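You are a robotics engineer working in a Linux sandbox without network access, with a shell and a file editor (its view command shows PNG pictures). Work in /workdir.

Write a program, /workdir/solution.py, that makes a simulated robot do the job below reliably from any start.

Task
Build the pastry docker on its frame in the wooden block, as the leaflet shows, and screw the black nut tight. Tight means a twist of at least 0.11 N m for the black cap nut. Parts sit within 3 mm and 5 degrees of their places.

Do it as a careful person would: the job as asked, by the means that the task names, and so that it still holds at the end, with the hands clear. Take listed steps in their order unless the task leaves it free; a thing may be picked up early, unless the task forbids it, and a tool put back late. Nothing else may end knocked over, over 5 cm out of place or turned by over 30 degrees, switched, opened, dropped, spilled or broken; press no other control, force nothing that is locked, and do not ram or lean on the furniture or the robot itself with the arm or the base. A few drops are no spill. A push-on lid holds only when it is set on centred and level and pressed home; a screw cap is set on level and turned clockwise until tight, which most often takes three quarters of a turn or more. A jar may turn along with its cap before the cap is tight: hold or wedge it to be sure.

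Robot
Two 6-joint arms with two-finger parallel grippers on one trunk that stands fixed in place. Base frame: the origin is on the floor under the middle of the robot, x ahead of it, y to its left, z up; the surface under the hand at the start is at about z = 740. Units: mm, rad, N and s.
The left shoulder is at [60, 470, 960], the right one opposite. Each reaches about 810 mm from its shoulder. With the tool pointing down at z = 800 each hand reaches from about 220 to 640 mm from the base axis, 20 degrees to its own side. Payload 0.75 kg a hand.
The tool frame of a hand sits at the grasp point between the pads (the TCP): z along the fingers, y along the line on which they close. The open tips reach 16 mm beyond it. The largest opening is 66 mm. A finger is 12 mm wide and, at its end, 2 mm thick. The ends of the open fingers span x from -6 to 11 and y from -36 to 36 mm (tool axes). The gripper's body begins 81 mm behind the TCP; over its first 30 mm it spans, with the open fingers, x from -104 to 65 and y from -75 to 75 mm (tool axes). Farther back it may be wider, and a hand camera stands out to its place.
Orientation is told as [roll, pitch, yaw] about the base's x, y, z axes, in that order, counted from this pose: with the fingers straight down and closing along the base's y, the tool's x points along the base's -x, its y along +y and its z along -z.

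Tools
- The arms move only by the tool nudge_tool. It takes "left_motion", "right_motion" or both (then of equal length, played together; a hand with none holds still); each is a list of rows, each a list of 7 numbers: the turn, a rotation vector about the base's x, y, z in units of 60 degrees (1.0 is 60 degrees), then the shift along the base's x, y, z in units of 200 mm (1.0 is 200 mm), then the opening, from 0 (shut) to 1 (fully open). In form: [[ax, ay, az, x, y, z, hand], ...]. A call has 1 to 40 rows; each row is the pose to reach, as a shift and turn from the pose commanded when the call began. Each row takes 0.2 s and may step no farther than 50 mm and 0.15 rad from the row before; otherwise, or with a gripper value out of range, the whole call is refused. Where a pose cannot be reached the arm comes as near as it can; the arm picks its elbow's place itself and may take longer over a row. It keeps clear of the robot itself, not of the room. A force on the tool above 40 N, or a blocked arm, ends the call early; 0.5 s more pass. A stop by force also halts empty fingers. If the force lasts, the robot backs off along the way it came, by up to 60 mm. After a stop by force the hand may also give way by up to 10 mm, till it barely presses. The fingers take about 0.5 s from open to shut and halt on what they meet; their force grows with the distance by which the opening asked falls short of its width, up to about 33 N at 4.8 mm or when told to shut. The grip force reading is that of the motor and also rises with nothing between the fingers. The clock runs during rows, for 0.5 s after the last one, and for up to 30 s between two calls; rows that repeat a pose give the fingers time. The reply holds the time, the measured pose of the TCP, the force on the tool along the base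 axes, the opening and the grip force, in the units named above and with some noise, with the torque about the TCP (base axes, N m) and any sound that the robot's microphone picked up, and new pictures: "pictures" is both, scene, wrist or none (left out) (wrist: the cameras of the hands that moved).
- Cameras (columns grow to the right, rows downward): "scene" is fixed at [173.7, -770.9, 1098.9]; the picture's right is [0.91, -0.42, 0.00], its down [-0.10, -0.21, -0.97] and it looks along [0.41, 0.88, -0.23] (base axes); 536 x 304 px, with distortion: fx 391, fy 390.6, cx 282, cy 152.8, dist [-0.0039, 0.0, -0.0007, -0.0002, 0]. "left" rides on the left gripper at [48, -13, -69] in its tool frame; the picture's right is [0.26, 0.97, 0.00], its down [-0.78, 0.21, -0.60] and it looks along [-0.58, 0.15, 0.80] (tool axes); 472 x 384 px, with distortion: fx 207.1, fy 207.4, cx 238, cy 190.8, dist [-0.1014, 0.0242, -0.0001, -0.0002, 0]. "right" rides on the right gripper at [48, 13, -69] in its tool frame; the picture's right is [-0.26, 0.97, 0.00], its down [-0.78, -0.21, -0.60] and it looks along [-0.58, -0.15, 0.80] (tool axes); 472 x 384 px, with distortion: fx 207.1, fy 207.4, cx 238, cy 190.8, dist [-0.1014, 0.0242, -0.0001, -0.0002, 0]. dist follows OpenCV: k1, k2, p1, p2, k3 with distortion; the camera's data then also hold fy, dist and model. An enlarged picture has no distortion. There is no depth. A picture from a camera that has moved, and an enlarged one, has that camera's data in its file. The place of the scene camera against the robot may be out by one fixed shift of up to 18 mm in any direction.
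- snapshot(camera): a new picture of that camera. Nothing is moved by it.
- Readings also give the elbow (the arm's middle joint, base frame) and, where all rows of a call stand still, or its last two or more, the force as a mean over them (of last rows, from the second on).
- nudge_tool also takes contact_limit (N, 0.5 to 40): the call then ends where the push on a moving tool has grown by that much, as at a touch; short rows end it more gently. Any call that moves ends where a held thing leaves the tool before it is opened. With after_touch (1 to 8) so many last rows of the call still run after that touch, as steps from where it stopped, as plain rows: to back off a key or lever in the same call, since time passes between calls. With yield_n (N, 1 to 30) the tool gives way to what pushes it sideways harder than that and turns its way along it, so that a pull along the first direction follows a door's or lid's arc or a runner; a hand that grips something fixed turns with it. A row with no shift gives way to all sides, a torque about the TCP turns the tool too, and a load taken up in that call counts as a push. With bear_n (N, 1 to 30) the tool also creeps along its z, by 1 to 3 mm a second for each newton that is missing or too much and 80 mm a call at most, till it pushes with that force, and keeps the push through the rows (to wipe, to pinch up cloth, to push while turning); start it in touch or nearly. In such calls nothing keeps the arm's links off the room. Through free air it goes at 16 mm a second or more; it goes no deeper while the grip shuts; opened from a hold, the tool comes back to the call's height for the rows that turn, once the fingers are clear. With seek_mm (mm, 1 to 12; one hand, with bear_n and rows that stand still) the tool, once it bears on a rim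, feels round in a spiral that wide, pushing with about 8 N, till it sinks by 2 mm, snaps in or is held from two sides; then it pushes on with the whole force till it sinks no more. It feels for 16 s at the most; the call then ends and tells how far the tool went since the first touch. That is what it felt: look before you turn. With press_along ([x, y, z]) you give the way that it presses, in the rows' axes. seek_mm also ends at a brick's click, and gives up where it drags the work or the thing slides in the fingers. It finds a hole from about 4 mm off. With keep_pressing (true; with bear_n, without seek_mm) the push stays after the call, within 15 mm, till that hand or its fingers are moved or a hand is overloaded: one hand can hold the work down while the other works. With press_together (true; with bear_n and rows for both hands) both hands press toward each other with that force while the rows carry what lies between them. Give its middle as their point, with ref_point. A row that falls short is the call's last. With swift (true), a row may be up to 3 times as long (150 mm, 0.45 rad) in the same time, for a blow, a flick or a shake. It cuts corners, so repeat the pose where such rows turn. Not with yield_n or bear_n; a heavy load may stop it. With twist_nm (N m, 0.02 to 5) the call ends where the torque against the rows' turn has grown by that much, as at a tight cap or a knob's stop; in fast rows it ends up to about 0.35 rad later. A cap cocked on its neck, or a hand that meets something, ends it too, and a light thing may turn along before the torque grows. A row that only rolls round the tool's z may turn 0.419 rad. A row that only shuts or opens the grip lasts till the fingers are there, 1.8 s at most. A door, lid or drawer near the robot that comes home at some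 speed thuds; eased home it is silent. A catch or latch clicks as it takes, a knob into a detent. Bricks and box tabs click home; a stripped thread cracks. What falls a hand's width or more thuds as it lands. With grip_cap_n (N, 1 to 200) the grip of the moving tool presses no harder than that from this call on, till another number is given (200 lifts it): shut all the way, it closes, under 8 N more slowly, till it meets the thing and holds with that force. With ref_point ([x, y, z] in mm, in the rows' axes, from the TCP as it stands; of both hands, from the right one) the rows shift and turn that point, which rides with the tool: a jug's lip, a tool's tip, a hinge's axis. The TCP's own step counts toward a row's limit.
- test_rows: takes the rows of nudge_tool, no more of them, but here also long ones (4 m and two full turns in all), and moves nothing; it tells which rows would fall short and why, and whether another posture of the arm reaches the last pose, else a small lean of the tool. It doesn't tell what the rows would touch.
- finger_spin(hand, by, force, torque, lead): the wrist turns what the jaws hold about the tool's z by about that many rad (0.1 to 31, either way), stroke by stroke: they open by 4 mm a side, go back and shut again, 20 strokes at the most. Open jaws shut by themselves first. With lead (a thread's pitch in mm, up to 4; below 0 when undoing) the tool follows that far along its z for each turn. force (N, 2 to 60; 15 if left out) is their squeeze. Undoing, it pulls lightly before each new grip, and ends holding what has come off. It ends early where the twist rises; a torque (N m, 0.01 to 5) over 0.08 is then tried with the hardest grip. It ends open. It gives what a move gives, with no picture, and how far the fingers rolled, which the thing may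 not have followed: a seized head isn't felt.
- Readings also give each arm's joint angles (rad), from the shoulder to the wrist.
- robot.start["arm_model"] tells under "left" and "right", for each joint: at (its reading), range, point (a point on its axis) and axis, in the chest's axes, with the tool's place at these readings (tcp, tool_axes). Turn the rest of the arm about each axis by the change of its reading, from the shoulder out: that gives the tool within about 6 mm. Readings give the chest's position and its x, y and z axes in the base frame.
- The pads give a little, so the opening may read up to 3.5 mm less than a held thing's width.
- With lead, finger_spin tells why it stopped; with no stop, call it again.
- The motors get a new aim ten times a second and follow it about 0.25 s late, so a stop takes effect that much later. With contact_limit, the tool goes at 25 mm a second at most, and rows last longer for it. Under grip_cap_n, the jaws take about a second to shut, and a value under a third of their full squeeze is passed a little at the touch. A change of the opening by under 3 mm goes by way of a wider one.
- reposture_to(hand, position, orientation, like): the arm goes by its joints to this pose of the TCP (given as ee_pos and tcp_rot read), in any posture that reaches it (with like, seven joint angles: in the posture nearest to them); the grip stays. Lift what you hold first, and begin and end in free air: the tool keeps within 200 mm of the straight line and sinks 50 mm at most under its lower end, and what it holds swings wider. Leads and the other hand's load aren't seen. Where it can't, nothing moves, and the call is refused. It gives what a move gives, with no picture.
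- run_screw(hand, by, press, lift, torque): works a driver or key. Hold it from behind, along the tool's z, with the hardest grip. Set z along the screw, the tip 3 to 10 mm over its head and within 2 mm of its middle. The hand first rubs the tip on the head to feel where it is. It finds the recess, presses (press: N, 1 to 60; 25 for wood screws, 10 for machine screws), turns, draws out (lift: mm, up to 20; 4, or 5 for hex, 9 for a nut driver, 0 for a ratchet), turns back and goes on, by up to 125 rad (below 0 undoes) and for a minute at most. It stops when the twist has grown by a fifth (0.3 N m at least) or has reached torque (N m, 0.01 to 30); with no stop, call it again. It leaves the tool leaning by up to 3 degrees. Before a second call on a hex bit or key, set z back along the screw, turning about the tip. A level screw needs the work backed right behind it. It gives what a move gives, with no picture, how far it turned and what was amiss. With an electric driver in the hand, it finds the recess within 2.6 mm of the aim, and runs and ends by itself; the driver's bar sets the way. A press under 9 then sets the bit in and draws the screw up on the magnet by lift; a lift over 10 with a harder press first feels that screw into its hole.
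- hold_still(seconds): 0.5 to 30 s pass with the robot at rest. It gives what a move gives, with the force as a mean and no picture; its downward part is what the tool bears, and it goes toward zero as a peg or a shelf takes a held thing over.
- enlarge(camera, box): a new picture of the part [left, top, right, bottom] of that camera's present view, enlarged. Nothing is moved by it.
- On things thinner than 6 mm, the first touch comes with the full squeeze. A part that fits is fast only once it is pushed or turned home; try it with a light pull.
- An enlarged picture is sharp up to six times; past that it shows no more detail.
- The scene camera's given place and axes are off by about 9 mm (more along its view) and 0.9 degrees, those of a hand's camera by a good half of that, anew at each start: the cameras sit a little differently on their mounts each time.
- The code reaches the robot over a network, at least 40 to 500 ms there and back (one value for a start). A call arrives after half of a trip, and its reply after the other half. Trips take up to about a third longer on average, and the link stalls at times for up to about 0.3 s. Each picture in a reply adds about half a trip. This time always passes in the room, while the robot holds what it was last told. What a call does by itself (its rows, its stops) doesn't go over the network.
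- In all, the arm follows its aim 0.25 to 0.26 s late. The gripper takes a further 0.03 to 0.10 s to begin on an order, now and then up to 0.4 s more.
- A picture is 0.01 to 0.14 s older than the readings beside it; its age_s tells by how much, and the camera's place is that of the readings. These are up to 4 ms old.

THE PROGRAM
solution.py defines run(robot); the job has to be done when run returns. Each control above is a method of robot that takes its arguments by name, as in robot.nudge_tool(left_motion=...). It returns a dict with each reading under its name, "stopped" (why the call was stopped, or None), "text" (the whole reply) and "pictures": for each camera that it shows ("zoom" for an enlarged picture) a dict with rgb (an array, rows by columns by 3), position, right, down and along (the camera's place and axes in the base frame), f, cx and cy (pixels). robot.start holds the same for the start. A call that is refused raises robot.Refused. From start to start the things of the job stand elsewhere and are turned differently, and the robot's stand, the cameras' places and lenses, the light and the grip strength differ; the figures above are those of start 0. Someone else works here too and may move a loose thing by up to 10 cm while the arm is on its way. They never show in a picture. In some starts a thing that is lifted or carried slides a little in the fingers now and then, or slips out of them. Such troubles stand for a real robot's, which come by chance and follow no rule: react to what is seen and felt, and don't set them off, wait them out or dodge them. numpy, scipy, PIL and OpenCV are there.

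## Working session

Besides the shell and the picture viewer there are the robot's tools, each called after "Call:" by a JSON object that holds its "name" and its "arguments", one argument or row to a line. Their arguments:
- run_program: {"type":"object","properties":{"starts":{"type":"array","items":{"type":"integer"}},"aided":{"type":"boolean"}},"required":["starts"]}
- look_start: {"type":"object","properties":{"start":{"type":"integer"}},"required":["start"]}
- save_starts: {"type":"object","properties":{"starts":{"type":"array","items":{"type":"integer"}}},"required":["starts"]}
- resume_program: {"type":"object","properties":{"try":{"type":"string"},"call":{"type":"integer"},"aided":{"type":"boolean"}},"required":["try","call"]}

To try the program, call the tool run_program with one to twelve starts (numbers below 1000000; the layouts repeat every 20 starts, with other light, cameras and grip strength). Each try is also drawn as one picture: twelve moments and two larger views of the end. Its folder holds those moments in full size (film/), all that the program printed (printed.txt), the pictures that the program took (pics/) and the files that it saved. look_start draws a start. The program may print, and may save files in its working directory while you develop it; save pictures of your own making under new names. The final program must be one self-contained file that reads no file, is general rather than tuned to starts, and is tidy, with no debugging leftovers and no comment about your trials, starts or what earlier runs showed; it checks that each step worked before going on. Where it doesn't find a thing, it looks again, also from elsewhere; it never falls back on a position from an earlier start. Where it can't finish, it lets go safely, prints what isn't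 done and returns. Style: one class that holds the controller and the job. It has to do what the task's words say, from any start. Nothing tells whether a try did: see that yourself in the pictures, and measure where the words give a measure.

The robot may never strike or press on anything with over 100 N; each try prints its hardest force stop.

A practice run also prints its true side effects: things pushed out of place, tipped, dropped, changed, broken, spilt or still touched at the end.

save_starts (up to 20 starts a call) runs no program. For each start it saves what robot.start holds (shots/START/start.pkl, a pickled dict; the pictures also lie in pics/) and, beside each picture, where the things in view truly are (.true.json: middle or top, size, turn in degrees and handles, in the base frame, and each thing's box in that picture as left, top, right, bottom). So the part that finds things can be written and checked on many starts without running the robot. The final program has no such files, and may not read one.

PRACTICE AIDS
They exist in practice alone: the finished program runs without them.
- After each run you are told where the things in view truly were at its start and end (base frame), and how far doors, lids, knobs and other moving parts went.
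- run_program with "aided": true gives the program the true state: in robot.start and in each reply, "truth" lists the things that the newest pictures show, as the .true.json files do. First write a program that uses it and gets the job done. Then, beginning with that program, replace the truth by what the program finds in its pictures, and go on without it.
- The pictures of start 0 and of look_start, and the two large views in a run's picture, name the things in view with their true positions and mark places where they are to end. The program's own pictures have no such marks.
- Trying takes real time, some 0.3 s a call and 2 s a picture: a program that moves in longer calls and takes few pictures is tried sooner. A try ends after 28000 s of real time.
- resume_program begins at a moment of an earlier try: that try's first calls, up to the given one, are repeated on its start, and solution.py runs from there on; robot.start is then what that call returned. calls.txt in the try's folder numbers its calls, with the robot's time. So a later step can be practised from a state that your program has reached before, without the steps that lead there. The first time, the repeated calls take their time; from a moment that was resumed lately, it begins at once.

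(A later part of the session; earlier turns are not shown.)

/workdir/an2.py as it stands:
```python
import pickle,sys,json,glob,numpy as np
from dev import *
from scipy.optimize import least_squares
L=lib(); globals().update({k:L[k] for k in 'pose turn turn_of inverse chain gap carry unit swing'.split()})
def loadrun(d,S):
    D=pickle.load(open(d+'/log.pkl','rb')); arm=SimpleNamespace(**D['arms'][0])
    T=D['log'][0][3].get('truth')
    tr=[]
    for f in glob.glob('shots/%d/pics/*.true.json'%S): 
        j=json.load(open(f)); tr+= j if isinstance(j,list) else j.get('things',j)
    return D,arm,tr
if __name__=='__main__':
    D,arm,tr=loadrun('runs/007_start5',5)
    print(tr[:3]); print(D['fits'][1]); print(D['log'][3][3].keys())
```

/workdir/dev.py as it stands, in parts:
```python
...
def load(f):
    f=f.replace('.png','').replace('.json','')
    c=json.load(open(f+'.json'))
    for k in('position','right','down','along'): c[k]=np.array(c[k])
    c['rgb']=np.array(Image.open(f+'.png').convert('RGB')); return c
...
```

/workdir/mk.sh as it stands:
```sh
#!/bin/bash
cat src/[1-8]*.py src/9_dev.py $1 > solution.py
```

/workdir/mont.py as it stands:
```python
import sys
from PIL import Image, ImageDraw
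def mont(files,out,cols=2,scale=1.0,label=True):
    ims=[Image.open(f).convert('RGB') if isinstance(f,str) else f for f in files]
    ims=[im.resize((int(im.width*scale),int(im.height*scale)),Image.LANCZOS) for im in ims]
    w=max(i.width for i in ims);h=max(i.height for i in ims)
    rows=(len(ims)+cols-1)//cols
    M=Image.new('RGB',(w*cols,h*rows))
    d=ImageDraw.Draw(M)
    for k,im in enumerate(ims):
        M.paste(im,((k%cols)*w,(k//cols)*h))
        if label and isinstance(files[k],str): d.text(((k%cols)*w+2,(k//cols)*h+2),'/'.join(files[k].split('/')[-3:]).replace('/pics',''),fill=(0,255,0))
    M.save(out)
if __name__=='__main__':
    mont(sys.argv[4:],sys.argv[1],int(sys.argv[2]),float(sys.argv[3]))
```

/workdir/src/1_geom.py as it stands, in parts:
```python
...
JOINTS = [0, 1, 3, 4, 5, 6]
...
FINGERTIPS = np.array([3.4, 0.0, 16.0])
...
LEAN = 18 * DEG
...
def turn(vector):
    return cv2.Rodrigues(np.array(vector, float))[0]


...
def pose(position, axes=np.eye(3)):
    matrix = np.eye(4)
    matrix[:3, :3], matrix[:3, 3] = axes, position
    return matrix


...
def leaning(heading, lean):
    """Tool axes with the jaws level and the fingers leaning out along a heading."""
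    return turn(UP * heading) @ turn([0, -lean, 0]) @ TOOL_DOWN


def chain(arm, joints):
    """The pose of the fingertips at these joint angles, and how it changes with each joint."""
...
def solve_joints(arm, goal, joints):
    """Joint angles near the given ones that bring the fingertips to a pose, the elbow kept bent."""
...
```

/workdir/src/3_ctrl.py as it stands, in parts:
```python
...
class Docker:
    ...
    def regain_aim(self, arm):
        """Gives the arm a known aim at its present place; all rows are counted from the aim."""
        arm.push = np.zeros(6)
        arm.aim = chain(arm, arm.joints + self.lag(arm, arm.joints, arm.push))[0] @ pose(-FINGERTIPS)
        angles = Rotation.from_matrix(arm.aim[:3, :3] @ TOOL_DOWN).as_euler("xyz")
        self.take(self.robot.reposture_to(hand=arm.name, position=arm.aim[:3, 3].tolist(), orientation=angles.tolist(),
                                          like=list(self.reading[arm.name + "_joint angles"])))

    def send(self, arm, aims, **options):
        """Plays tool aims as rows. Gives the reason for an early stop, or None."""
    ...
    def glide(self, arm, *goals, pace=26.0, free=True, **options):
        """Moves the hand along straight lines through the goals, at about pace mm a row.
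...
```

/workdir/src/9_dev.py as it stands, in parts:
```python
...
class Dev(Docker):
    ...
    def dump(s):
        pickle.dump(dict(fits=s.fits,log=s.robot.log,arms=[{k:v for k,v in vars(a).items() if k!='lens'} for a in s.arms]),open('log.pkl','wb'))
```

```bash
cd /workdir; cut -c1-170 runs/008_start5/printed.txt | head -75; cd runs/008_start5; python ../../mont.py ../../v/a.png 4 0.8 $(ls fit_* | tail -16)
```

```text
[3 5s] seen fingers [510.05 267.31 887.71] axis [15.9  -7.48] score 0.86
[5 7s] scan [('wheel', [624.0, 286.0]), ('wheel', [503.0, 217.0]), ('spacer', [612.0, 202.0]), ('nut', [518.0, 302.0])]
[6 7s] seen wheel [507.15 215.53 735.29] axis [-1.57 -7.95] score 0.62
[6 7s] calibration [ 0.   -0.45 -0.45  7.73 -1.47  2.07  0.09 -0.02 -0.03] rms 0.6
[8 10s] seen wheel [507.84 172.2  752.87] axis [-0.12  0.24] score 0.62
[8 10s] calibration [-0.   -0.04 -0.78  7.84 -1.55  0.95  0.29  0.16 -0.02] rms 0.54
[10 14s] seen wheel [506.9  171.62 750.47] axis [0.5  0.17] score 0.74
[10 14s] calibration [ 0.    0.01 -0.96  7.05 -1.18  1.68  0.71 -0.05 -0.01] rms 0.63
[12 19s] seen wheel [509.73 172.12 751.26] axis [ 0.09 -0.14] score 0.63
[12 19s] calibration [-0.    0.2  -0.75  6.99 -1.5   1.45  0.9  -0.18  0.04] rms 0.72
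[14 23s] seen wheel [508.81 173.77 748.53] axis [0.06 0.02] score 0.72
[14 23s] calibration [-0.    0.05 -0.58  7.01 -1.53  1.6   0.81 -0.17  0.05] rms 0.69
[16 27s] seen wheel [508.77 173.22 748.81] axis [0.14 0.12] score 0.68
[16 27s] calibration [-0.    0.05 -0.32  7.04 -1.73  1.38  0.84 -0.25  0.05] rms 0.69
[18 31s] scan [('wheel', [619.0, 254.0]), ('wheel', [508.0, 173.0]), ('spacer', [623.0, 164.0]), ('nut', [512.0, 263.0])]
[20 35s] scan [('wheel', [598.0, -306.0]), ('wheel', [490.0, -228.0]), ('wheel', [508.0, 172.0]), ('spacer', [623.0, 165.0])]
[22 38s] seen collar [526.57  40.32 783.02] axis [ 0.01 -0.11] score 0.79
[23 38s] seen tip [527.23  39.82 863.04] axis [-0.05 -0.04] score 0.77
[23 38s] calibration [-0.    0.05 -0.32  7.04 -1.73  1.38  0.84 -0.25  0.05] rms 0.69
[23 38s] tip [527.23  39.82 863.04] [520.89 -77.91 818.  ]
[25 43s] scan [('wheel', [509.0, 173.0]), ('spacer', [625.0, 165.0]), ('nut', [513.0, 262.0])]
[26 43s] seen wheel [507.68 174.15 748.15] axis [0.05 0.04] score 0.69
[26 43s] calibration [-0.    0.04 -0.32  7.04 -1.73  1.38  0.83 -0.25  0.05] rms 0.67
[29 49s] seen wheel [507.51 174.67 748.11] axis [0.01 0.01] score 0.76
[29 49s] calibration [-0.   -0.05 -0.28  7.04 -1.7   1.51  0.78 -0.22  0.05] rms 0.63
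[30 51s] settle [ 0.37 -1.05  0.46] [-0.21 -0.11 -0.2 ]
[31 53s] width 49.7 force 32.9
[33 55s] seen wheel [507.38 176.65 770.85] axis [-1.15 -1.38] score 0.7
[33 55s] held [-0.1   0.71  1.54] axis [-0.3  -0.03 -0.95] width 49.7
[33 55s]    TRUE spiked wheel [511.0, 199.0, 776.0] tilt 2 yaw -89.0
[35 59s] seen wheel [526.16  39.89 912.27] axis [-0.51  0.42] score 0.62
[35 59s] held [-0.16  0.71  1.74] axis [-0.3  -0.02 -0.95] width 49.7
[36 59s] seen tip [527.4   39.44 863.85] axis [-0.19 -0.18] score 0.89
[36 59s] calibration [-0.    0.06 -0.49  7.03 -1.63  1.45  0.82 -0.2   0.06] rms 0.61
[38 63s] settle [-1.42 -0.02  4.26] [-0.31 -0.38 -0.21]
[39 65s] settle [-2.11  0.51  3.7 ] [-0.13 -0.1   0.11]
[40 66s] settle [-0.57  0.3   0.66] [ 0.01 -0.    0.04]
[41 68s] part at [ -1.92   1.67 -25.  ] [-2.3, 1.4, -0.6]
[42 68s] seen wheel [526.05  40.16 838.89] axis [ 0.4  -0.16] score 0.63
[42 68s] held [-0.01  0.65  1.5 ] axis [-0.3  -0.02 -0.95] width 49.7
[42 68s] part at [ -2.04   1.84 -24.82]
[42 68s]    TRUE spiked wheel [535.0, 65.0, 845.0] tilt 0 yaw -125.0
[43 68s] seen tip [526.22  39.32 863.76] axis [-0.46 -0.13] score 0.86
[44 72s] part at [ -0.61   1.4  -80.95] [-3.9, 4.6, 5.9]
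[45 72s] seen wheel [526.9   39.57 782.88] axis [0.1  0.06] score 0.59
[45 72s] held [-0.05  0.68  1.53] axis [-0.3  -0.02 -0.95] width 49.7
[45 72s] part at [ -0.57   1.37 -80.97]
[45 72s]    TRUE spiked wheel [536.0, 64.0, 789.0] tilt 0 yaw -125.0
[48 76s] seen wheel [526.91  38.83 783.15] axis [ 0.03 -0.07] score 0.64
[48 76s]    TRUE spiked wheel [536.0, 64.0, 789.0] tilt 0 yaw -125.0
[50 81s] scan [('wheel', [620.0, 256.0]), ('spacer', [624.0, 166.0])]
[51 81s] seen spacer [621.6  167.01 748.57] axis [ 0.17 -0.16] score 0.66
[51 81s] calibration [-0.    0.06 -0.49  7.03 -1.63  1.45  0.82 -0.2   0.06] rms 0.61
[54 86s] seen spacer [621.67 167.38 748.76] axis [ 0.38 -0.27] score 0.66
[54 86s] calibration [-0.    0.04 -0.49  7.02 -1.62  1.52  0.8  -0.19  0.06] rms 0.59
[55 88s] settle [ 0.34  1.2  -0.29] [ 0.21 -0.03  0.09]
[56 90s] settle [-0.75 -0.7   0.68] [-0.16  0.33  0.01]
[57 91s] width 17.7 force 33.2
[59 93s] seen spacer [623.28 167.73 778.86] axis [0.63 0.18] score 0.68
[59 93s] held [1.61 0.66 2.57] axis [-0.32  0.01 -0.95] width 17.7
[59 93s]    TRUE red spacer [626.0, 196.0, 784.0] tilt 0 yaw -89.0
[61 97s] seen spacer [525.69  36.42 906.28] axis [-0.36 -0.38] score 0.65
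[61 97s] held [1.52 0.7  2.74] axis [-0.32  0.   -0.95] width 17.7
[62 97s] seen tip [527.7   38.64 864.04] axis [-0.21 -0.18] score 0.75
[62 97s] calibration [-0.    0.1  -0.58  7.01 -1.59  1.46  0.83 -0.18  0.07] rms 0.62
[64 101s] settle [ 1.11 -0.44  3.63] [-0.07 -0.58  0.22]
[65 102s] settle [-0.75 -0.09 -3.81] [0.28 0.19 0.23]
[66 104s] settle [-0.92 -1.4   2.36] [-0.07  0.04 -0.18]
[67 105s] settle [-0.98 -1.08  0.01] [-0.18 -0.01 -0.2 ]
[68 106s] settle [-1.06 -0.1  -3.96] [ 0.29  0.21 -0.19]
[69 108s] settle [-0.43 -0.64 -0.52] [ 0.08 -0.02 -0.04]
[70 110s] part at [ 6.3  -1.81  0.15] [-4.6, 5.6, 10.2]
[71 110s] seen spacer [534.08  35.93 863.96] axis [-0.71 -0.42] score 0.67
[71 110s] held [1.76 0.67 2.5 ] axis [-0.34  0.01 -0.94] width 17.7
[71 110s] part at [ 6.16 -1.54  0.28]
```

View /workdir/v/a.png

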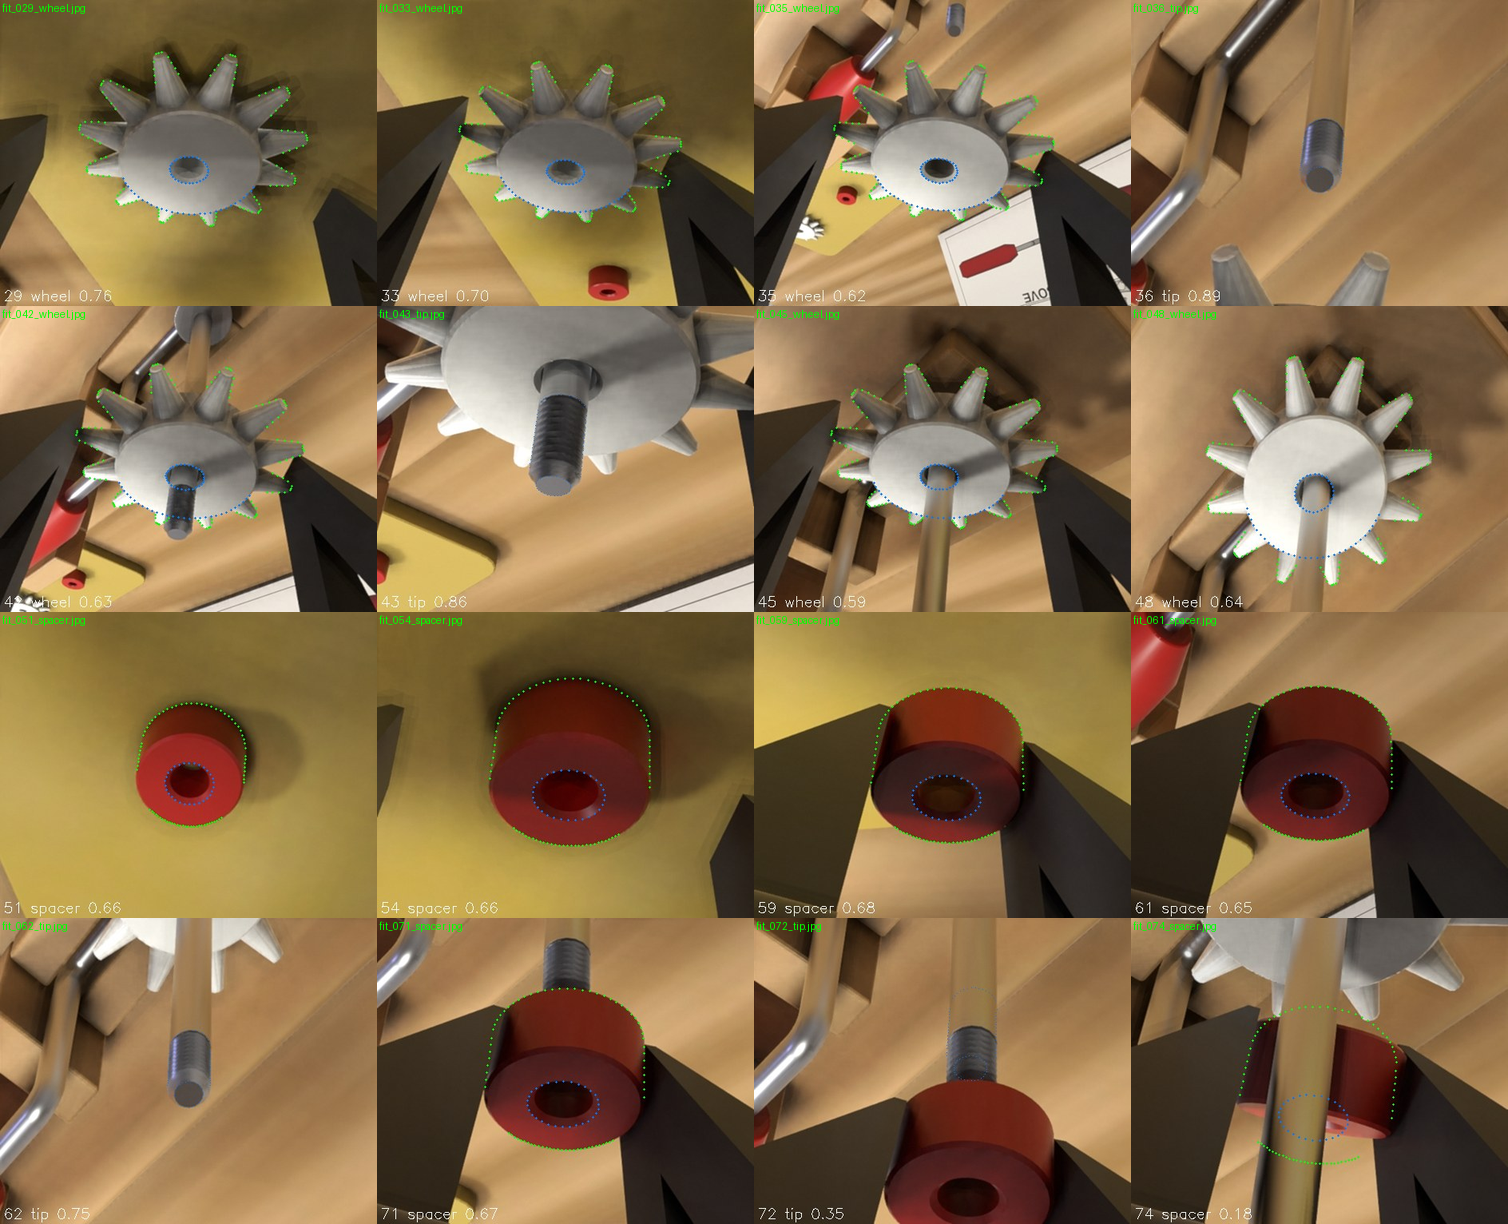

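```bash
cd /workdir && cat > x3.py <<'EOF'
def run(robot):
    d=Dev(robot); arm=d.arms[0]; rec=[]
    try:
        d.regain_aim(arm)
        d.glide(arm,pose([536,64,930],leaning(-.9,LEAN)))
        q=solve_joints(arm,arm.aim@pose(FINGERTIPS),arm.joints)
        def go(qs,tag):
            d.send(arm,[chain(arm,x)[0]@pose(-FINGERTIPS) for x in qs])
            rec.append((tag,qs[-1].copy(),arm.joints.copy(),np.array(d.reading['left_joint angles'])[JOINTS],d.reading['left_wrist_force']))
        sg=np.array([1,1,1,1,-1,1.])
        step=np.array([1.5,3,2.5,1.5,2,2])*1e-3*sg
        for s,n in((1,8),(-1,18),(1,18)):
            for k in range(n):
                q=q+s*step; go([q],'small')
        for k in range(3): go([q],'stay')
        for mult in(3,6,12):
            for s in(-1,-1,-1,1,1,1):
                q=q+s*step*mult; go([q],'jump%d'%mult)
            go([q],'stay')
        for mult in(6,12):
            for s in(-1,-1,-1,1,1,1):
                qs=[q+s*step*mult*f for f in(.3,.6,.8,.92,.98,1,1)]; q=qs[-1]; go(qs,'ramp%d'%mult)
        for s in (-1,1,-1,1,-1,1):
            qs=[q+s*step*14*f for f in np.linspace(0,1,15)[1:]]; q=qs[-1]; go(qs,'slow')
    finally: pickle.dump(rec,open('rec.pkl','wb'))
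EOF
./mk.sh x3.py
```

```text
(no output)
```

Call:
{"name": "run_program", "arguments": {
  "starts": [5],
  "aided": true
}}

```text
start 5: the program ran to its end; ended at 116 s after 88 calls; force stops 0; side effects: none; picture: runs/009_start5/film.png
truly, at the start (base frame, mm): spiked wheel middle [511.0, 197.0, 754.0], turned -89.0 degrees; red spacer middle [625.0, -182.0, 754.0], turned -85.0 degrees; spiked wheel middle [511.0, -202.0, 754.0], turned -73.0 degrees; red spacer middle [624.0, 195.0, 754.0], turned -89.0 degrees; spiked wheel middle [617.0, 282.0, 754.0], turned -69.0 degrees; red spacer middle [513.0, -290.0, 754.0], turned -85.0 degrees; spiked wheel middle [622.0, -273.0, 754.0], turned -78.0 degrees; black cap nut middle [512.0, 285.0, 757.0], turned -89.0 degrees; docker frame middle [536.0, -13.0, 817.0], turned -90.0 degrees; yellow cutting board middle [569.0, -237.0, 744.0], turned -85.0 degrees; wooden assembly block middle [536.0, 0.0, 783.0], turned -90.0 degrees; yellow cutting board middle [568.0, 238.0, 744.0], turned -89.0 degrees
truly, at the end (base frame, mm): spiked wheel middle [511.0, 197.0, 754.0], turned -89.0 degrees; red spacer middle [625.0, -182.0, 754.0], turned -85.0 degrees; spiked wheel middle [511.0, -202.0, 754.0], turned -73.0 degrees; red spacer middle [624.0, 195.0, 754.0], turned -89.0 degrees; spiked wheel middle [617.0, 282.0, 754.0], turned -69.0 degrees; red spacer middle [513.0, -290.0, 754.0], turned -85.0 degrees; spiked wheel middle [622.0, -273.0, 754.0], turned -78.0 degrees; black cap nut middle [512.0, 285.0, 757.0], turned -89.0 degrees; docker frame middle [536.0, -13.0, 817.0], turned -90.0 degrees; wooden assembly block middle [536.0, 0.0, 783.0], turned -90.0 degrees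; yellow cutting board middle [568.0, 238.0, 744.0], turned -89.0 degrees; docker leaflet middle [836.0, 29.0, 873.0], turned -90.0 degrees; yellow cutting board middle [569.0, -237.0, 744.0], turned -85.0 degrees
```

```bash
cd /workdir && cat > an4.py <<'EOF'
import pickle,numpy as np,sys
np.set_printoptions(precision=1,suppress=True,linewidth=200)
rec=pickle.load(open(sys.argv[1]+'/rec.pkl','rb'))
q0=rec[0][1]
for tag,q,m,r,f in rec: print('%-7s'%tag,' '.join('%6.1f'%x for x in (q-q0)*1000),'|',' '.join('%6.1f'%x for x in (m-q)*1000))
EOF
python an4.py runs/009_start5
```

```text
small      0.0    0.0    0.0    0.0    0.0    0.0 |    3.1   15.5    1.4   -5.2    4.1    2.9
small      1.5    3.0    2.5    1.5   -2.0    2.0 |    1.3   13.6    2.1   -1.9    2.8    0.2
small      3.0    6.0    5.0    3.0   -4.0    4.0 |    0.1    9.9    5.4   -3.9   -2.4   -1.8
small      4.5    9.0    7.5    4.5   -6.0    6.0 |   -1.6   22.4   -9.4   -1.9   15.5   -2.9
small      6.0   12.0   10.0    6.0   -8.0    8.0 |   -2.8   16.2   -3.7   -2.9    5.5   -5.2
small      7.5   15.0   12.5    7.5  -10.0   10.0 |   -4.5   12.7   10.5   -2.3   -5.2   -7.1
small      9.0   18.0   15.0    9.0  -12.0   12.0 |   -6.1    9.3   11.6    1.1   -5.3   -9.7
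small     10.5   21.0   17.5   10.5  -14.0   14.0 |   -5.4    7.7   14.6   -0.8   -6.3  -10.0
small      9.0   18.0   15.0    9.0  -12.0   12.0 |   -3.9    9.8   19.9    1.0   -7.0   -8.2
small      7.5   15.0   12.5    7.5  -10.0   10.0 |   -2.0   16.9    6.1   -0.2    5.7   -5.1
small      6.0   12.0   10.0    6.0   -8.0    8.0 |   -0.9   20.6    5.1    3.0   11.0   -5.5
small      4.5    9.0    7.5    4.5   -6.0    6.0 |    1.0   22.4    7.6    2.4    0.5   -2.7
small      3.0    6.0    5.0    3.0   -4.0    4.0 |    2.4   28.2    4.8    4.0    5.2   -0.5
small      1.5    3.0    2.5    1.5   -2.0    2.0 |    3.9   29.0   11.3    5.5    1.3    1.2
small      0.0    0.0    0.0    0.0    0.0    0.0 |    5.0   31.4   14.2   -1.6    1.8    1.1
small     -1.5   -3.0   -2.5   -1.5    2.0   -2.0 |    6.2   34.9   11.7   -2.0    1.8    4.5
small     -3.0   -6.0   -5.0   -3.0    4.0   -4.0 |    6.1   38.4   12.2   -0.5    3.4    5.0
small     -4.5   -9.0   -7.5   -4.5    6.0   -6.0 |    6.0   34.2   14.5    1.4   -2.3    4.0
small     -6.0  -12.0  -10.0   -6.0    8.0   -8.0 |    5.3   37.1   16.8    2.7    0.0    3.9
small     -7.5  -15.0  -12.5   -7.5   10.0  -10.0 |    3.1   40.1    8.4    4.0    4.8    3.2
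small     -9.0  -18.0  -15.0   -9.0   12.0  -12.0 |    4.4   39.1   11.7    6.3    1.0    3.2
small    -10.5  -21.0  -17.5  -10.5   14.0  -14.0 |    5.9   33.7   20.2   -2.4   -3.0    6.5
small    -12.0  -24.0  -20.0  -12.0   16.0  -16.0 |    5.6   40.1   14.7   -0.9    1.6    7.1
small    -13.5  -27.0  -22.5  -13.5   18.0  -18.0 |    5.9   29.3   28.9    0.2  -12.8    5.5
small    -15.0  -30.0  -25.0  -15.0   20.0  -20.0 |    3.1   34.9   25.2    1.5   -6.1    4.5
small    -16.5  -33.0  -27.5  -16.5   22.0  -22.0 |    4.2   30.8   28.2    3.2  -10.7    6.6
small    -15.0  -30.0  -25.0  -15.0   20.0  -20.0 |    2.6   23.5   32.7    0.0  -12.8    4.8
small    -13.5  -27.0  -22.5  -13.5   18.0  -18.0 |    1.2   22.0   28.2   -2.4   -5.5    2.1
small    -12.0  -24.0  -20.0  -12.0   16.0  -16.0 |    0.1   15.3   30.4   -5.3   -7.9    0.7
small    -10.5  -21.0  -17.5  -10.5   14.0  -14.0 |   -1.9   11.4   32.4   -3.6  -12.9   -2.6
small     -9.0  -18.0  -15.0   -9.0   12.0  -12.0 |   -3.2   11.8   29.6   -2.5   -6.1   -3.3
small     -7.5  -15.0  -12.5   -7.5   10.0  -10.0 |   -4.7    5.9   31.7   -4.7  -11.1   -5.2
small     -6.0  -12.0  -10.0   -6.0    8.0   -8.0 |   -5.4    6.0   28.3   -4.3   -5.7   -5.1
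small     -4.5   -9.0   -7.5   -4.5    6.0   -6.0 |   -5.5    8.7   20.7   -4.7   -1.9   -6.2
small     -3.0   -6.0   -5.0   -3.0    4.0   -4.0 |   -5.4    7.0   23.5   -5.3   -6.2   -5.4
small     -1.5   -3.0   -2.5   -1.5    2.0   -2.0 |   -4.3    6.6   21.7   -7.2   -7.6   -3.1
small      0.0    0.0    0.0    0.0    0.0    0.0 |   -6.3    6.3   19.3   -5.6   -5.8   -7.4
small      1.5    3.0    2.5    1.5   -2.0    2.0 |   -6.5    5.9   17.8   -5.9   -8.1   -6.8
small      3.0    6.0    5.0    3.0   -4.0    4.0 |   -7.0   12.2   11.3   -3.9    5.9   -7.2
small      4.5    9.0    7.5    4.5   -6.0    6.0 |   -6.8   10.0    8.8   -4.7    2.0   -7.7
small      6.0   12.0   10.0    6.0   -8.0    8.0 |   -4.4    9.2    7.2   -5.3    1.1   -6.5
small      7.5   15.0   12.5    7.5  -10.0   10.0 |   -4.6   11.5   12.4   -5.3    4.7   -4.6
small      9.0   18.0   15.0    9.0  -12.0   12.0 |   -4.6   10.8    8.9   -5.7    1.5   -7.4
small     10.5   21.0   17.5   10.5  -14.0   14.0 |   -5.5    8.9    6.9   -4.7    1.5   -7.7
stay      10.5   21.0   17.5   10.5  -14.0   14.0 |   -5.7   10.6    4.3   -3.6    3.7   -8.9
stay      10.5   21.0   17.5   10.5  -14.0   14.0 |   -5.5    9.9    6.1   -3.6    2.5   -8.9
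stay      10.5   21.0   17.5   10.5  -14.0   14.0 |   -4.9   10.1    6.4   -3.8    1.9   -8.3
jump3      6.0   12.0   10.0    6.0   -8.0    8.0 |   -0.1   21.0   11.0   -0.7    3.8   -2.4
jump3      1.5    3.0    2.5    1.5   -2.0    2.0 |    2.4   30.0   14.5    4.2    4.0    0.9
jump3     -3.0   -6.0   -5.0   -3.0    4.0   -4.0 |    5.2   38.1   19.5   -1.5    1.3    5.0
jump3      1.5    3.0    2.5    1.5   -2.0    2.0 |    0.6   26.4   14.9   -2.5   -1.4   -0.1
jump3      6.0   12.0   10.0    6.0   -8.0    8.0 |   -4.3   17.4   11.3   -3.3    3.6   -7.5
jump3     10.5   21.0   17.5   10.5  -14.0   14.0 |   -3.6    6.5   18.6   -6.2   -5.1   -8.0
stay      10.5   21.0   17.5   10.5  -14.0   14.0 |   -4.1    8.8   14.6   -4.9    2.0   -9.6
jump6      1.5    3.0    2.5    1.5   -2.0    2.0 |    5.1   27.3   26.3    2.8   -3.3    4.2
jump6     -7.5  -15.0  -12.5   -7.5   10.0  -10.0 |    7.0   45.6    9.2   -4.8    7.8    9.3
jump6    -16.5  -33.0  -27.5  -16.5   22.0  -22.0 |    5.8   38.0   13.6   -2.7    6.5    5.8
jump6     -7.5  -15.0  -12.5   -7.5   10.0  -10.0 |   -2.9   17.4    5.1   -5.3    1.9    1.3
jump6      1.5    3.0    2.5    1.5   -2.0    2.0 |   -1.3    6.3   11.6   -7.0   -3.5   -2.2
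jump6     10.5   21.0   17.5   10.5  -14.0   14.0 |   -1.2    9.2    4.6   -4.4    3.4   -5.4
stay      10.5   21.0   17.5   10.5  -14.0   14.0 |   -1.1    8.3   10.5   -3.3   -0.3   -6.9
jump12    -7.5  -15.0  -12.5   -7.5   10.0  -10.0 |    7.5   53.7  -11.9   -0.7   19.6    9.8
jump12   -25.5  -51.0  -42.5  -25.5   34.0  -34.0 |    6.6   40.0   11.9   -0.7    4.6   11.6
jump12   -43.5  -87.0  -72.5  -43.5   58.0  -58.0 |   10.4   40.1   13.9   -6.9    4.7   15.6
jump12   -25.5  -51.0  -42.5  -25.5   34.0  -34.0 |    2.0   14.7   -7.2   -8.4    9.5    4.8
jump12    -7.5  -15.0  -12.5   -7.5   10.0  -10.0 |    5.4   19.6  -15.1   -9.1   13.8    2.6
jump12    10.5   21.0   17.5   10.5  -14.0   14.0 |    3.4   15.5   -2.2  -10.3    3.7    1.4
stay      10.5   21.0   17.5   10.5  -14.0   14.0 |    4.3   17.9   -0.8   -7.5    2.4    3.3
ramp6      1.5    3.0    2.5    1.5   -2.0    2.0 |    4.3   42.1   -8.2    2.3    9.1    4.8
ramp6     -7.5  -15.0  -12.5   -7.5   10.0  -10.0 |    4.9   41.7    4.1    1.6    4.9    6.6
ramp6    -16.5  -33.0  -27.5  -16.5   22.0  -22.0 |    4.2   46.1   -3.2    2.0   12.3    8.6
ramp6     -7.5  -15.0  -12.5   -7.5   10.0  -10.0 |   -2.9   24.6    6.8   -7.2   -0.3   -0.7
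ramp6      1.5    3.0    2.5    1.5   -2.0    2.0 |   -5.8    6.4   24.2   -1.8   -6.8   -3.8
ramp6     10.5   21.0   17.5   10.5  -14.0   14.0 |   -5.1    6.0   13.3   -4.3   -0.9   -6.6
ramp12    -7.5  -15.0  -12.5   -7.5   10.0  -10.0 |    5.3   39.4   11.9    0.1    3.1    8.9
ramp12   -25.5  -51.0  -42.5  -25.5   34.0  -34.0 |    6.4   44.3   -0.6    1.0   10.2   11.6
ramp12   -43.5  -87.0  -72.5  -43.5   58.0  -58.0 |    5.6   46.6   -8.4   -2.5    9.4    5.1
ramp12   -25.5  -51.0  -42.5  -25.5   34.0  -34.0 |   -3.6   17.2    2.7   -4.0   11.2   -4.3
ramp12    -7.5  -15.0  -12.5   -7.5   10.0  -10.0 |   -6.4    6.3   10.5   -8.6   -0.6   -9.3
ramp12    10.5   21.0   17.5   10.5  -14.0   14.0 |   -5.0   18.2    1.1   -5.1   10.2   -8.1
slow     -10.5  -21.0  -17.5  -10.5   14.0  -14.0 |    4.1   42.9    4.5   -0.3    4.0    5.7
slow      10.5   21.0   17.5   10.5  -14.0   14.0 |   -5.0    4.6   14.5   -1.2   -5.2   -7.4
slow     -10.5  -21.0  -17.5  -10.5   14.0  -14.0 |    5.3   40.4    9.5   -0.8    6.5    6.8
slow      10.5   21.0   17.5   10.5  -14.0   14.0 |   -2.3   14.8   -3.8   -6.4    6.9   -5.8
slow     -10.5  -21.0  -17.5  -10.5   14.0  -14.0 |    4.6   41.7    2.7   -3.1    3.2    5.1
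slow      10.5   21.0   17.5   10.5  -14.0   14.0 |   -5.2    4.9   14.0   -1.8   -7.2  -10.3
```

```bash
cd /workdir && cat > an5.py <<'EOF'
from an2 import *
arm=SimpleNamespace(**pickle.load(open('runs/008_start5/log.pkl','rb'))['arms'][0])
rec=pickle.load(open('runs/009_start5/rec.pkl','rb'))
Q=np.array([r[1] for r in rec]); M=np.array([r[2] for r in rec])
def sim(x):
    sag,fr=x[:6],x[6:12]; out=[]; prev=M[0]
    for q,m in zip(Q,M):
        out.append(np.clip(prev,q+sag-fr,q+sag+fr)); prev=m
    return np.array(out)
def cart(x):
    P=sim(x); o=[]
    for p,m in zip(P,M):
        F,J=chain(arm,m); e=J@(m-p); h=np.arctan2(F[1,3]-470,F[0,3]-60); R=turn([0,0,-h])
        o.append(np.r_[R@e[:3],R@e[3:]*1000])
    return np.array(o)
s=least_squares(lambda x:(cart(x/1000)/[1,1,1,4,4,4]).ravel(),[0,24,10,-1,0,0,5,15,5,3,3,5.])
print(s.x); E=cart(s.x/1000)
for r,e in zip(rec,E): print('%-7s'%r[0],' '.join('%6.1f'%v for v in e))
print(E.std(0))
EOF
python an5.py
```

```text
[ 0.35 22.73 14.48 -1.66 -1.03 -0.13  4.78 12.59  8.31  2.63  2.74  6.37]
small      0.4    0.2    1.6    1.0   -2.4   -0.1
small      0.5   -0.3    0.7   -2.1   -1.9   -0.7
small      1.0   -0.0    1.0    0.6   -5.6    0.1
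small     -0.9   -0.5   -3.0   -2.8   12.7   -0.4
small      1.2   -0.3    5.3   -0.2   -9.3   -0.9
small      0.6   -0.3   -0.8   -1.8   -3.2    0.0
small     -0.2    0.1   -0.6   -3.9    0.3   -1.5
small     -0.3    0.7   -0.3    1.4   -0.1   -2.1
small      0.2   -0.0   -0.2    0.1   -1.5   -1.4
small      1.0   -0.0    2.7    1.0   -2.7   -0.0
small     -1.3   -0.3    0.3   -1.5    6.3   -2.8
small      0.3   -0.5    0.9   -1.6   -2.4    0.4
small     -0.5   -0.6   -0.2   -3.1    4.0   -0.5
small     -0.6   -0.9   -0.0   -4.5    1.4   -0.4
small     -0.6    0.6    0.1    3.2    2.2   -1.9
small      0.5   -0.3    1.3    1.5   -2.3    0.2
small     -0.5   -0.6   -1.4    0.3    4.6   -2.3
small      0.9   -0.6    1.0    0.3   -5.2   -2.8
small     -0.8   -0.5   -1.2   -1.2    5.2   -2.5
small      0.4    0.6    0.6   -2.2    0.4   -1.3
small     -0.1   -1.0   -2.6   -4.8    3.7   -2.1
small     -0.6    0.3   -1.1    2.9    2.5    1.0
small      0.2   -0.3   -0.5   -0.3    2.3    0.0
small      0.6   -0.4    0.3    0.7   -6.7   -0.7
small     -0.0    1.2   -2.3   -0.1    2.5    0.5
small      0.6   -0.2    1.4   -2.3   -6.1    1.0
small      0.2    0.3   -0.3    0.9   -3.4    0.8
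small     -0.6    0.1   -2.8    1.0    5.2   -0.6
small     -0.4    0.1   -0.2    1.1   -0.4    0.6
small      0.2    0.2   -2.4   -0.3   -0.4   -0.3
small     -0.8   -0.6   -3.4   -2.3    6.2    0.9
small      0.0    0.4   -0.1    0.7   -2.7    0.9
small     -0.5    0.6    0.7   -0.4   -0.5    2.3
small      0.1    0.8    1.6    0.4   -1.8    1.3
small      0.4    0.8    0.5    0.7   -4.1    2.5
small      0.8    0.5    2.2    1.9   -6.5    3.6
small      0.5    1.5    2.5    2.1   -5.8   -0.1
small      0.8    1.6    2.5    1.8   -7.5    2.2
small     -1.3    1.5   -0.4   -0.4    7.5    1.3
small     -0.1    1.6    0.0    0.8    0.1    1.2
small     -0.0    0.2    0.3    1.0   -0.6    0.1
small     -1.9    0.3   -3.2    0.2   10.7    1.9
small      0.2    0.4   -0.1    1.7   -0.5   -0.6
small      0.0    0.8    0.6    0.8   -1.1   -0.0
stay       0.0    0.6    0.5    0.0   -0.1   -1.3
stay      -0.1    0.7    0.4    0.7   -0.1   -1.3
stay      -0.1    0.3   -0.1    0.7    0.3   -1.3
jump3     -1.1    0.0   -0.6    1.3    6.6   -1.0
jump3     -0.5    0.6    1.1   -2.5    1.9   -1.2
jump3     -0.3    0.5   -1.1    2.8    3.5   -1.4
jump3      0.2   -0.3    0.9   -2.0   -2.9    1.1
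jump3     -1.1   -0.0   -1.5   -0.7    5.7   -1.2
jump3     -0.9   -0.1   -1.8    2.2    1.9   -1.7
stay      -0.4    0.4    1.9    1.4    0.2   -2.9
jump6     -0.8   -0.6   -1.5   -2.5    4.5    1.3
jump6     -0.3    0.0   -2.3    4.8    8.5    0.8
jump6     -0.6    0.3    0.9    3.8    3.8   -1.2
jump6      0.2    0.0    2.0   -1.3   -3.1    7.0
jump6      0.2   -1.4    0.7    1.5   -3.3    1.5
jump6     -0.0   -2.0    1.0   -0.2   -0.7   -2.3
stay      -0.3   -0.3   -0.3   -0.6    0.4   -1.4
jump12     0.8   -1.2   -0.5    0.7    7.3   -0.3
jump12    -0.7   -0.6   -1.3   -0.1    7.2    3.5
jump12    -0.3   -1.7   -0.4    4.3    4.6    4.8
jump12     0.5   -3.2    1.5   -0.0   -0.6    4.6
jump12     0.9   -5.2    0.9    2.0    0.9   -1.3
jump12     0.9   -3.6   -0.6    3.8   -0.4   -0.1
stay       1.1    0.1    0.9    2.7   -3.6    1.0
ramp6      1.3    0.3    3.0   -0.8   -3.0   -1.6
ramp6     -1.3   -0.0   -3.5   -0.9   11.5   -0.0
ramp6      0.3    0.3    0.3   -1.8    4.7    2.1
ramp6      0.4   -0.4    2.1    2.2   -4.7    1.3
ramp6     -1.5    0.3   -3.6   -3.5    5.8    4.4
ramp6     -0.1    0.4    1.3    0.1   -2.7    0.7
ramp12     0.4    0.0    0.9    0.2    0.2    1.9
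ramp12     0.9   -0.8    1.9   -1.7   -0.2    3.2
ramp12     1.9    0.5    3.5    3.9   -6.7   -1.1
ramp12    -1.3   -0.6   -3.6   -1.2   12.8    0.8
ramp12    -0.2    2.2    0.9    5.2   -1.9   -0.1
ramp12    -1.2    0.5   -3.7    1.0   11.3   -1.6
slow       1.4    0.9    1.4    1.5   -3.0    0.2
slow       0.1   -0.3    0.9   -2.8   -4.3    0.1
slow       0.1    0.3    1.0    1.6    2.1   -0.1
slow       0.6   -0.9    0.3    1.9   -0.0   -1.7
slow       1.9    1.2    2.8    4.6   -6.7   -0.6
slow       0.6   -0.0    1.0   -1.2   -6.6   -2.3
[0.76 1.04 1.73 2.09 4.84 1.83]
```

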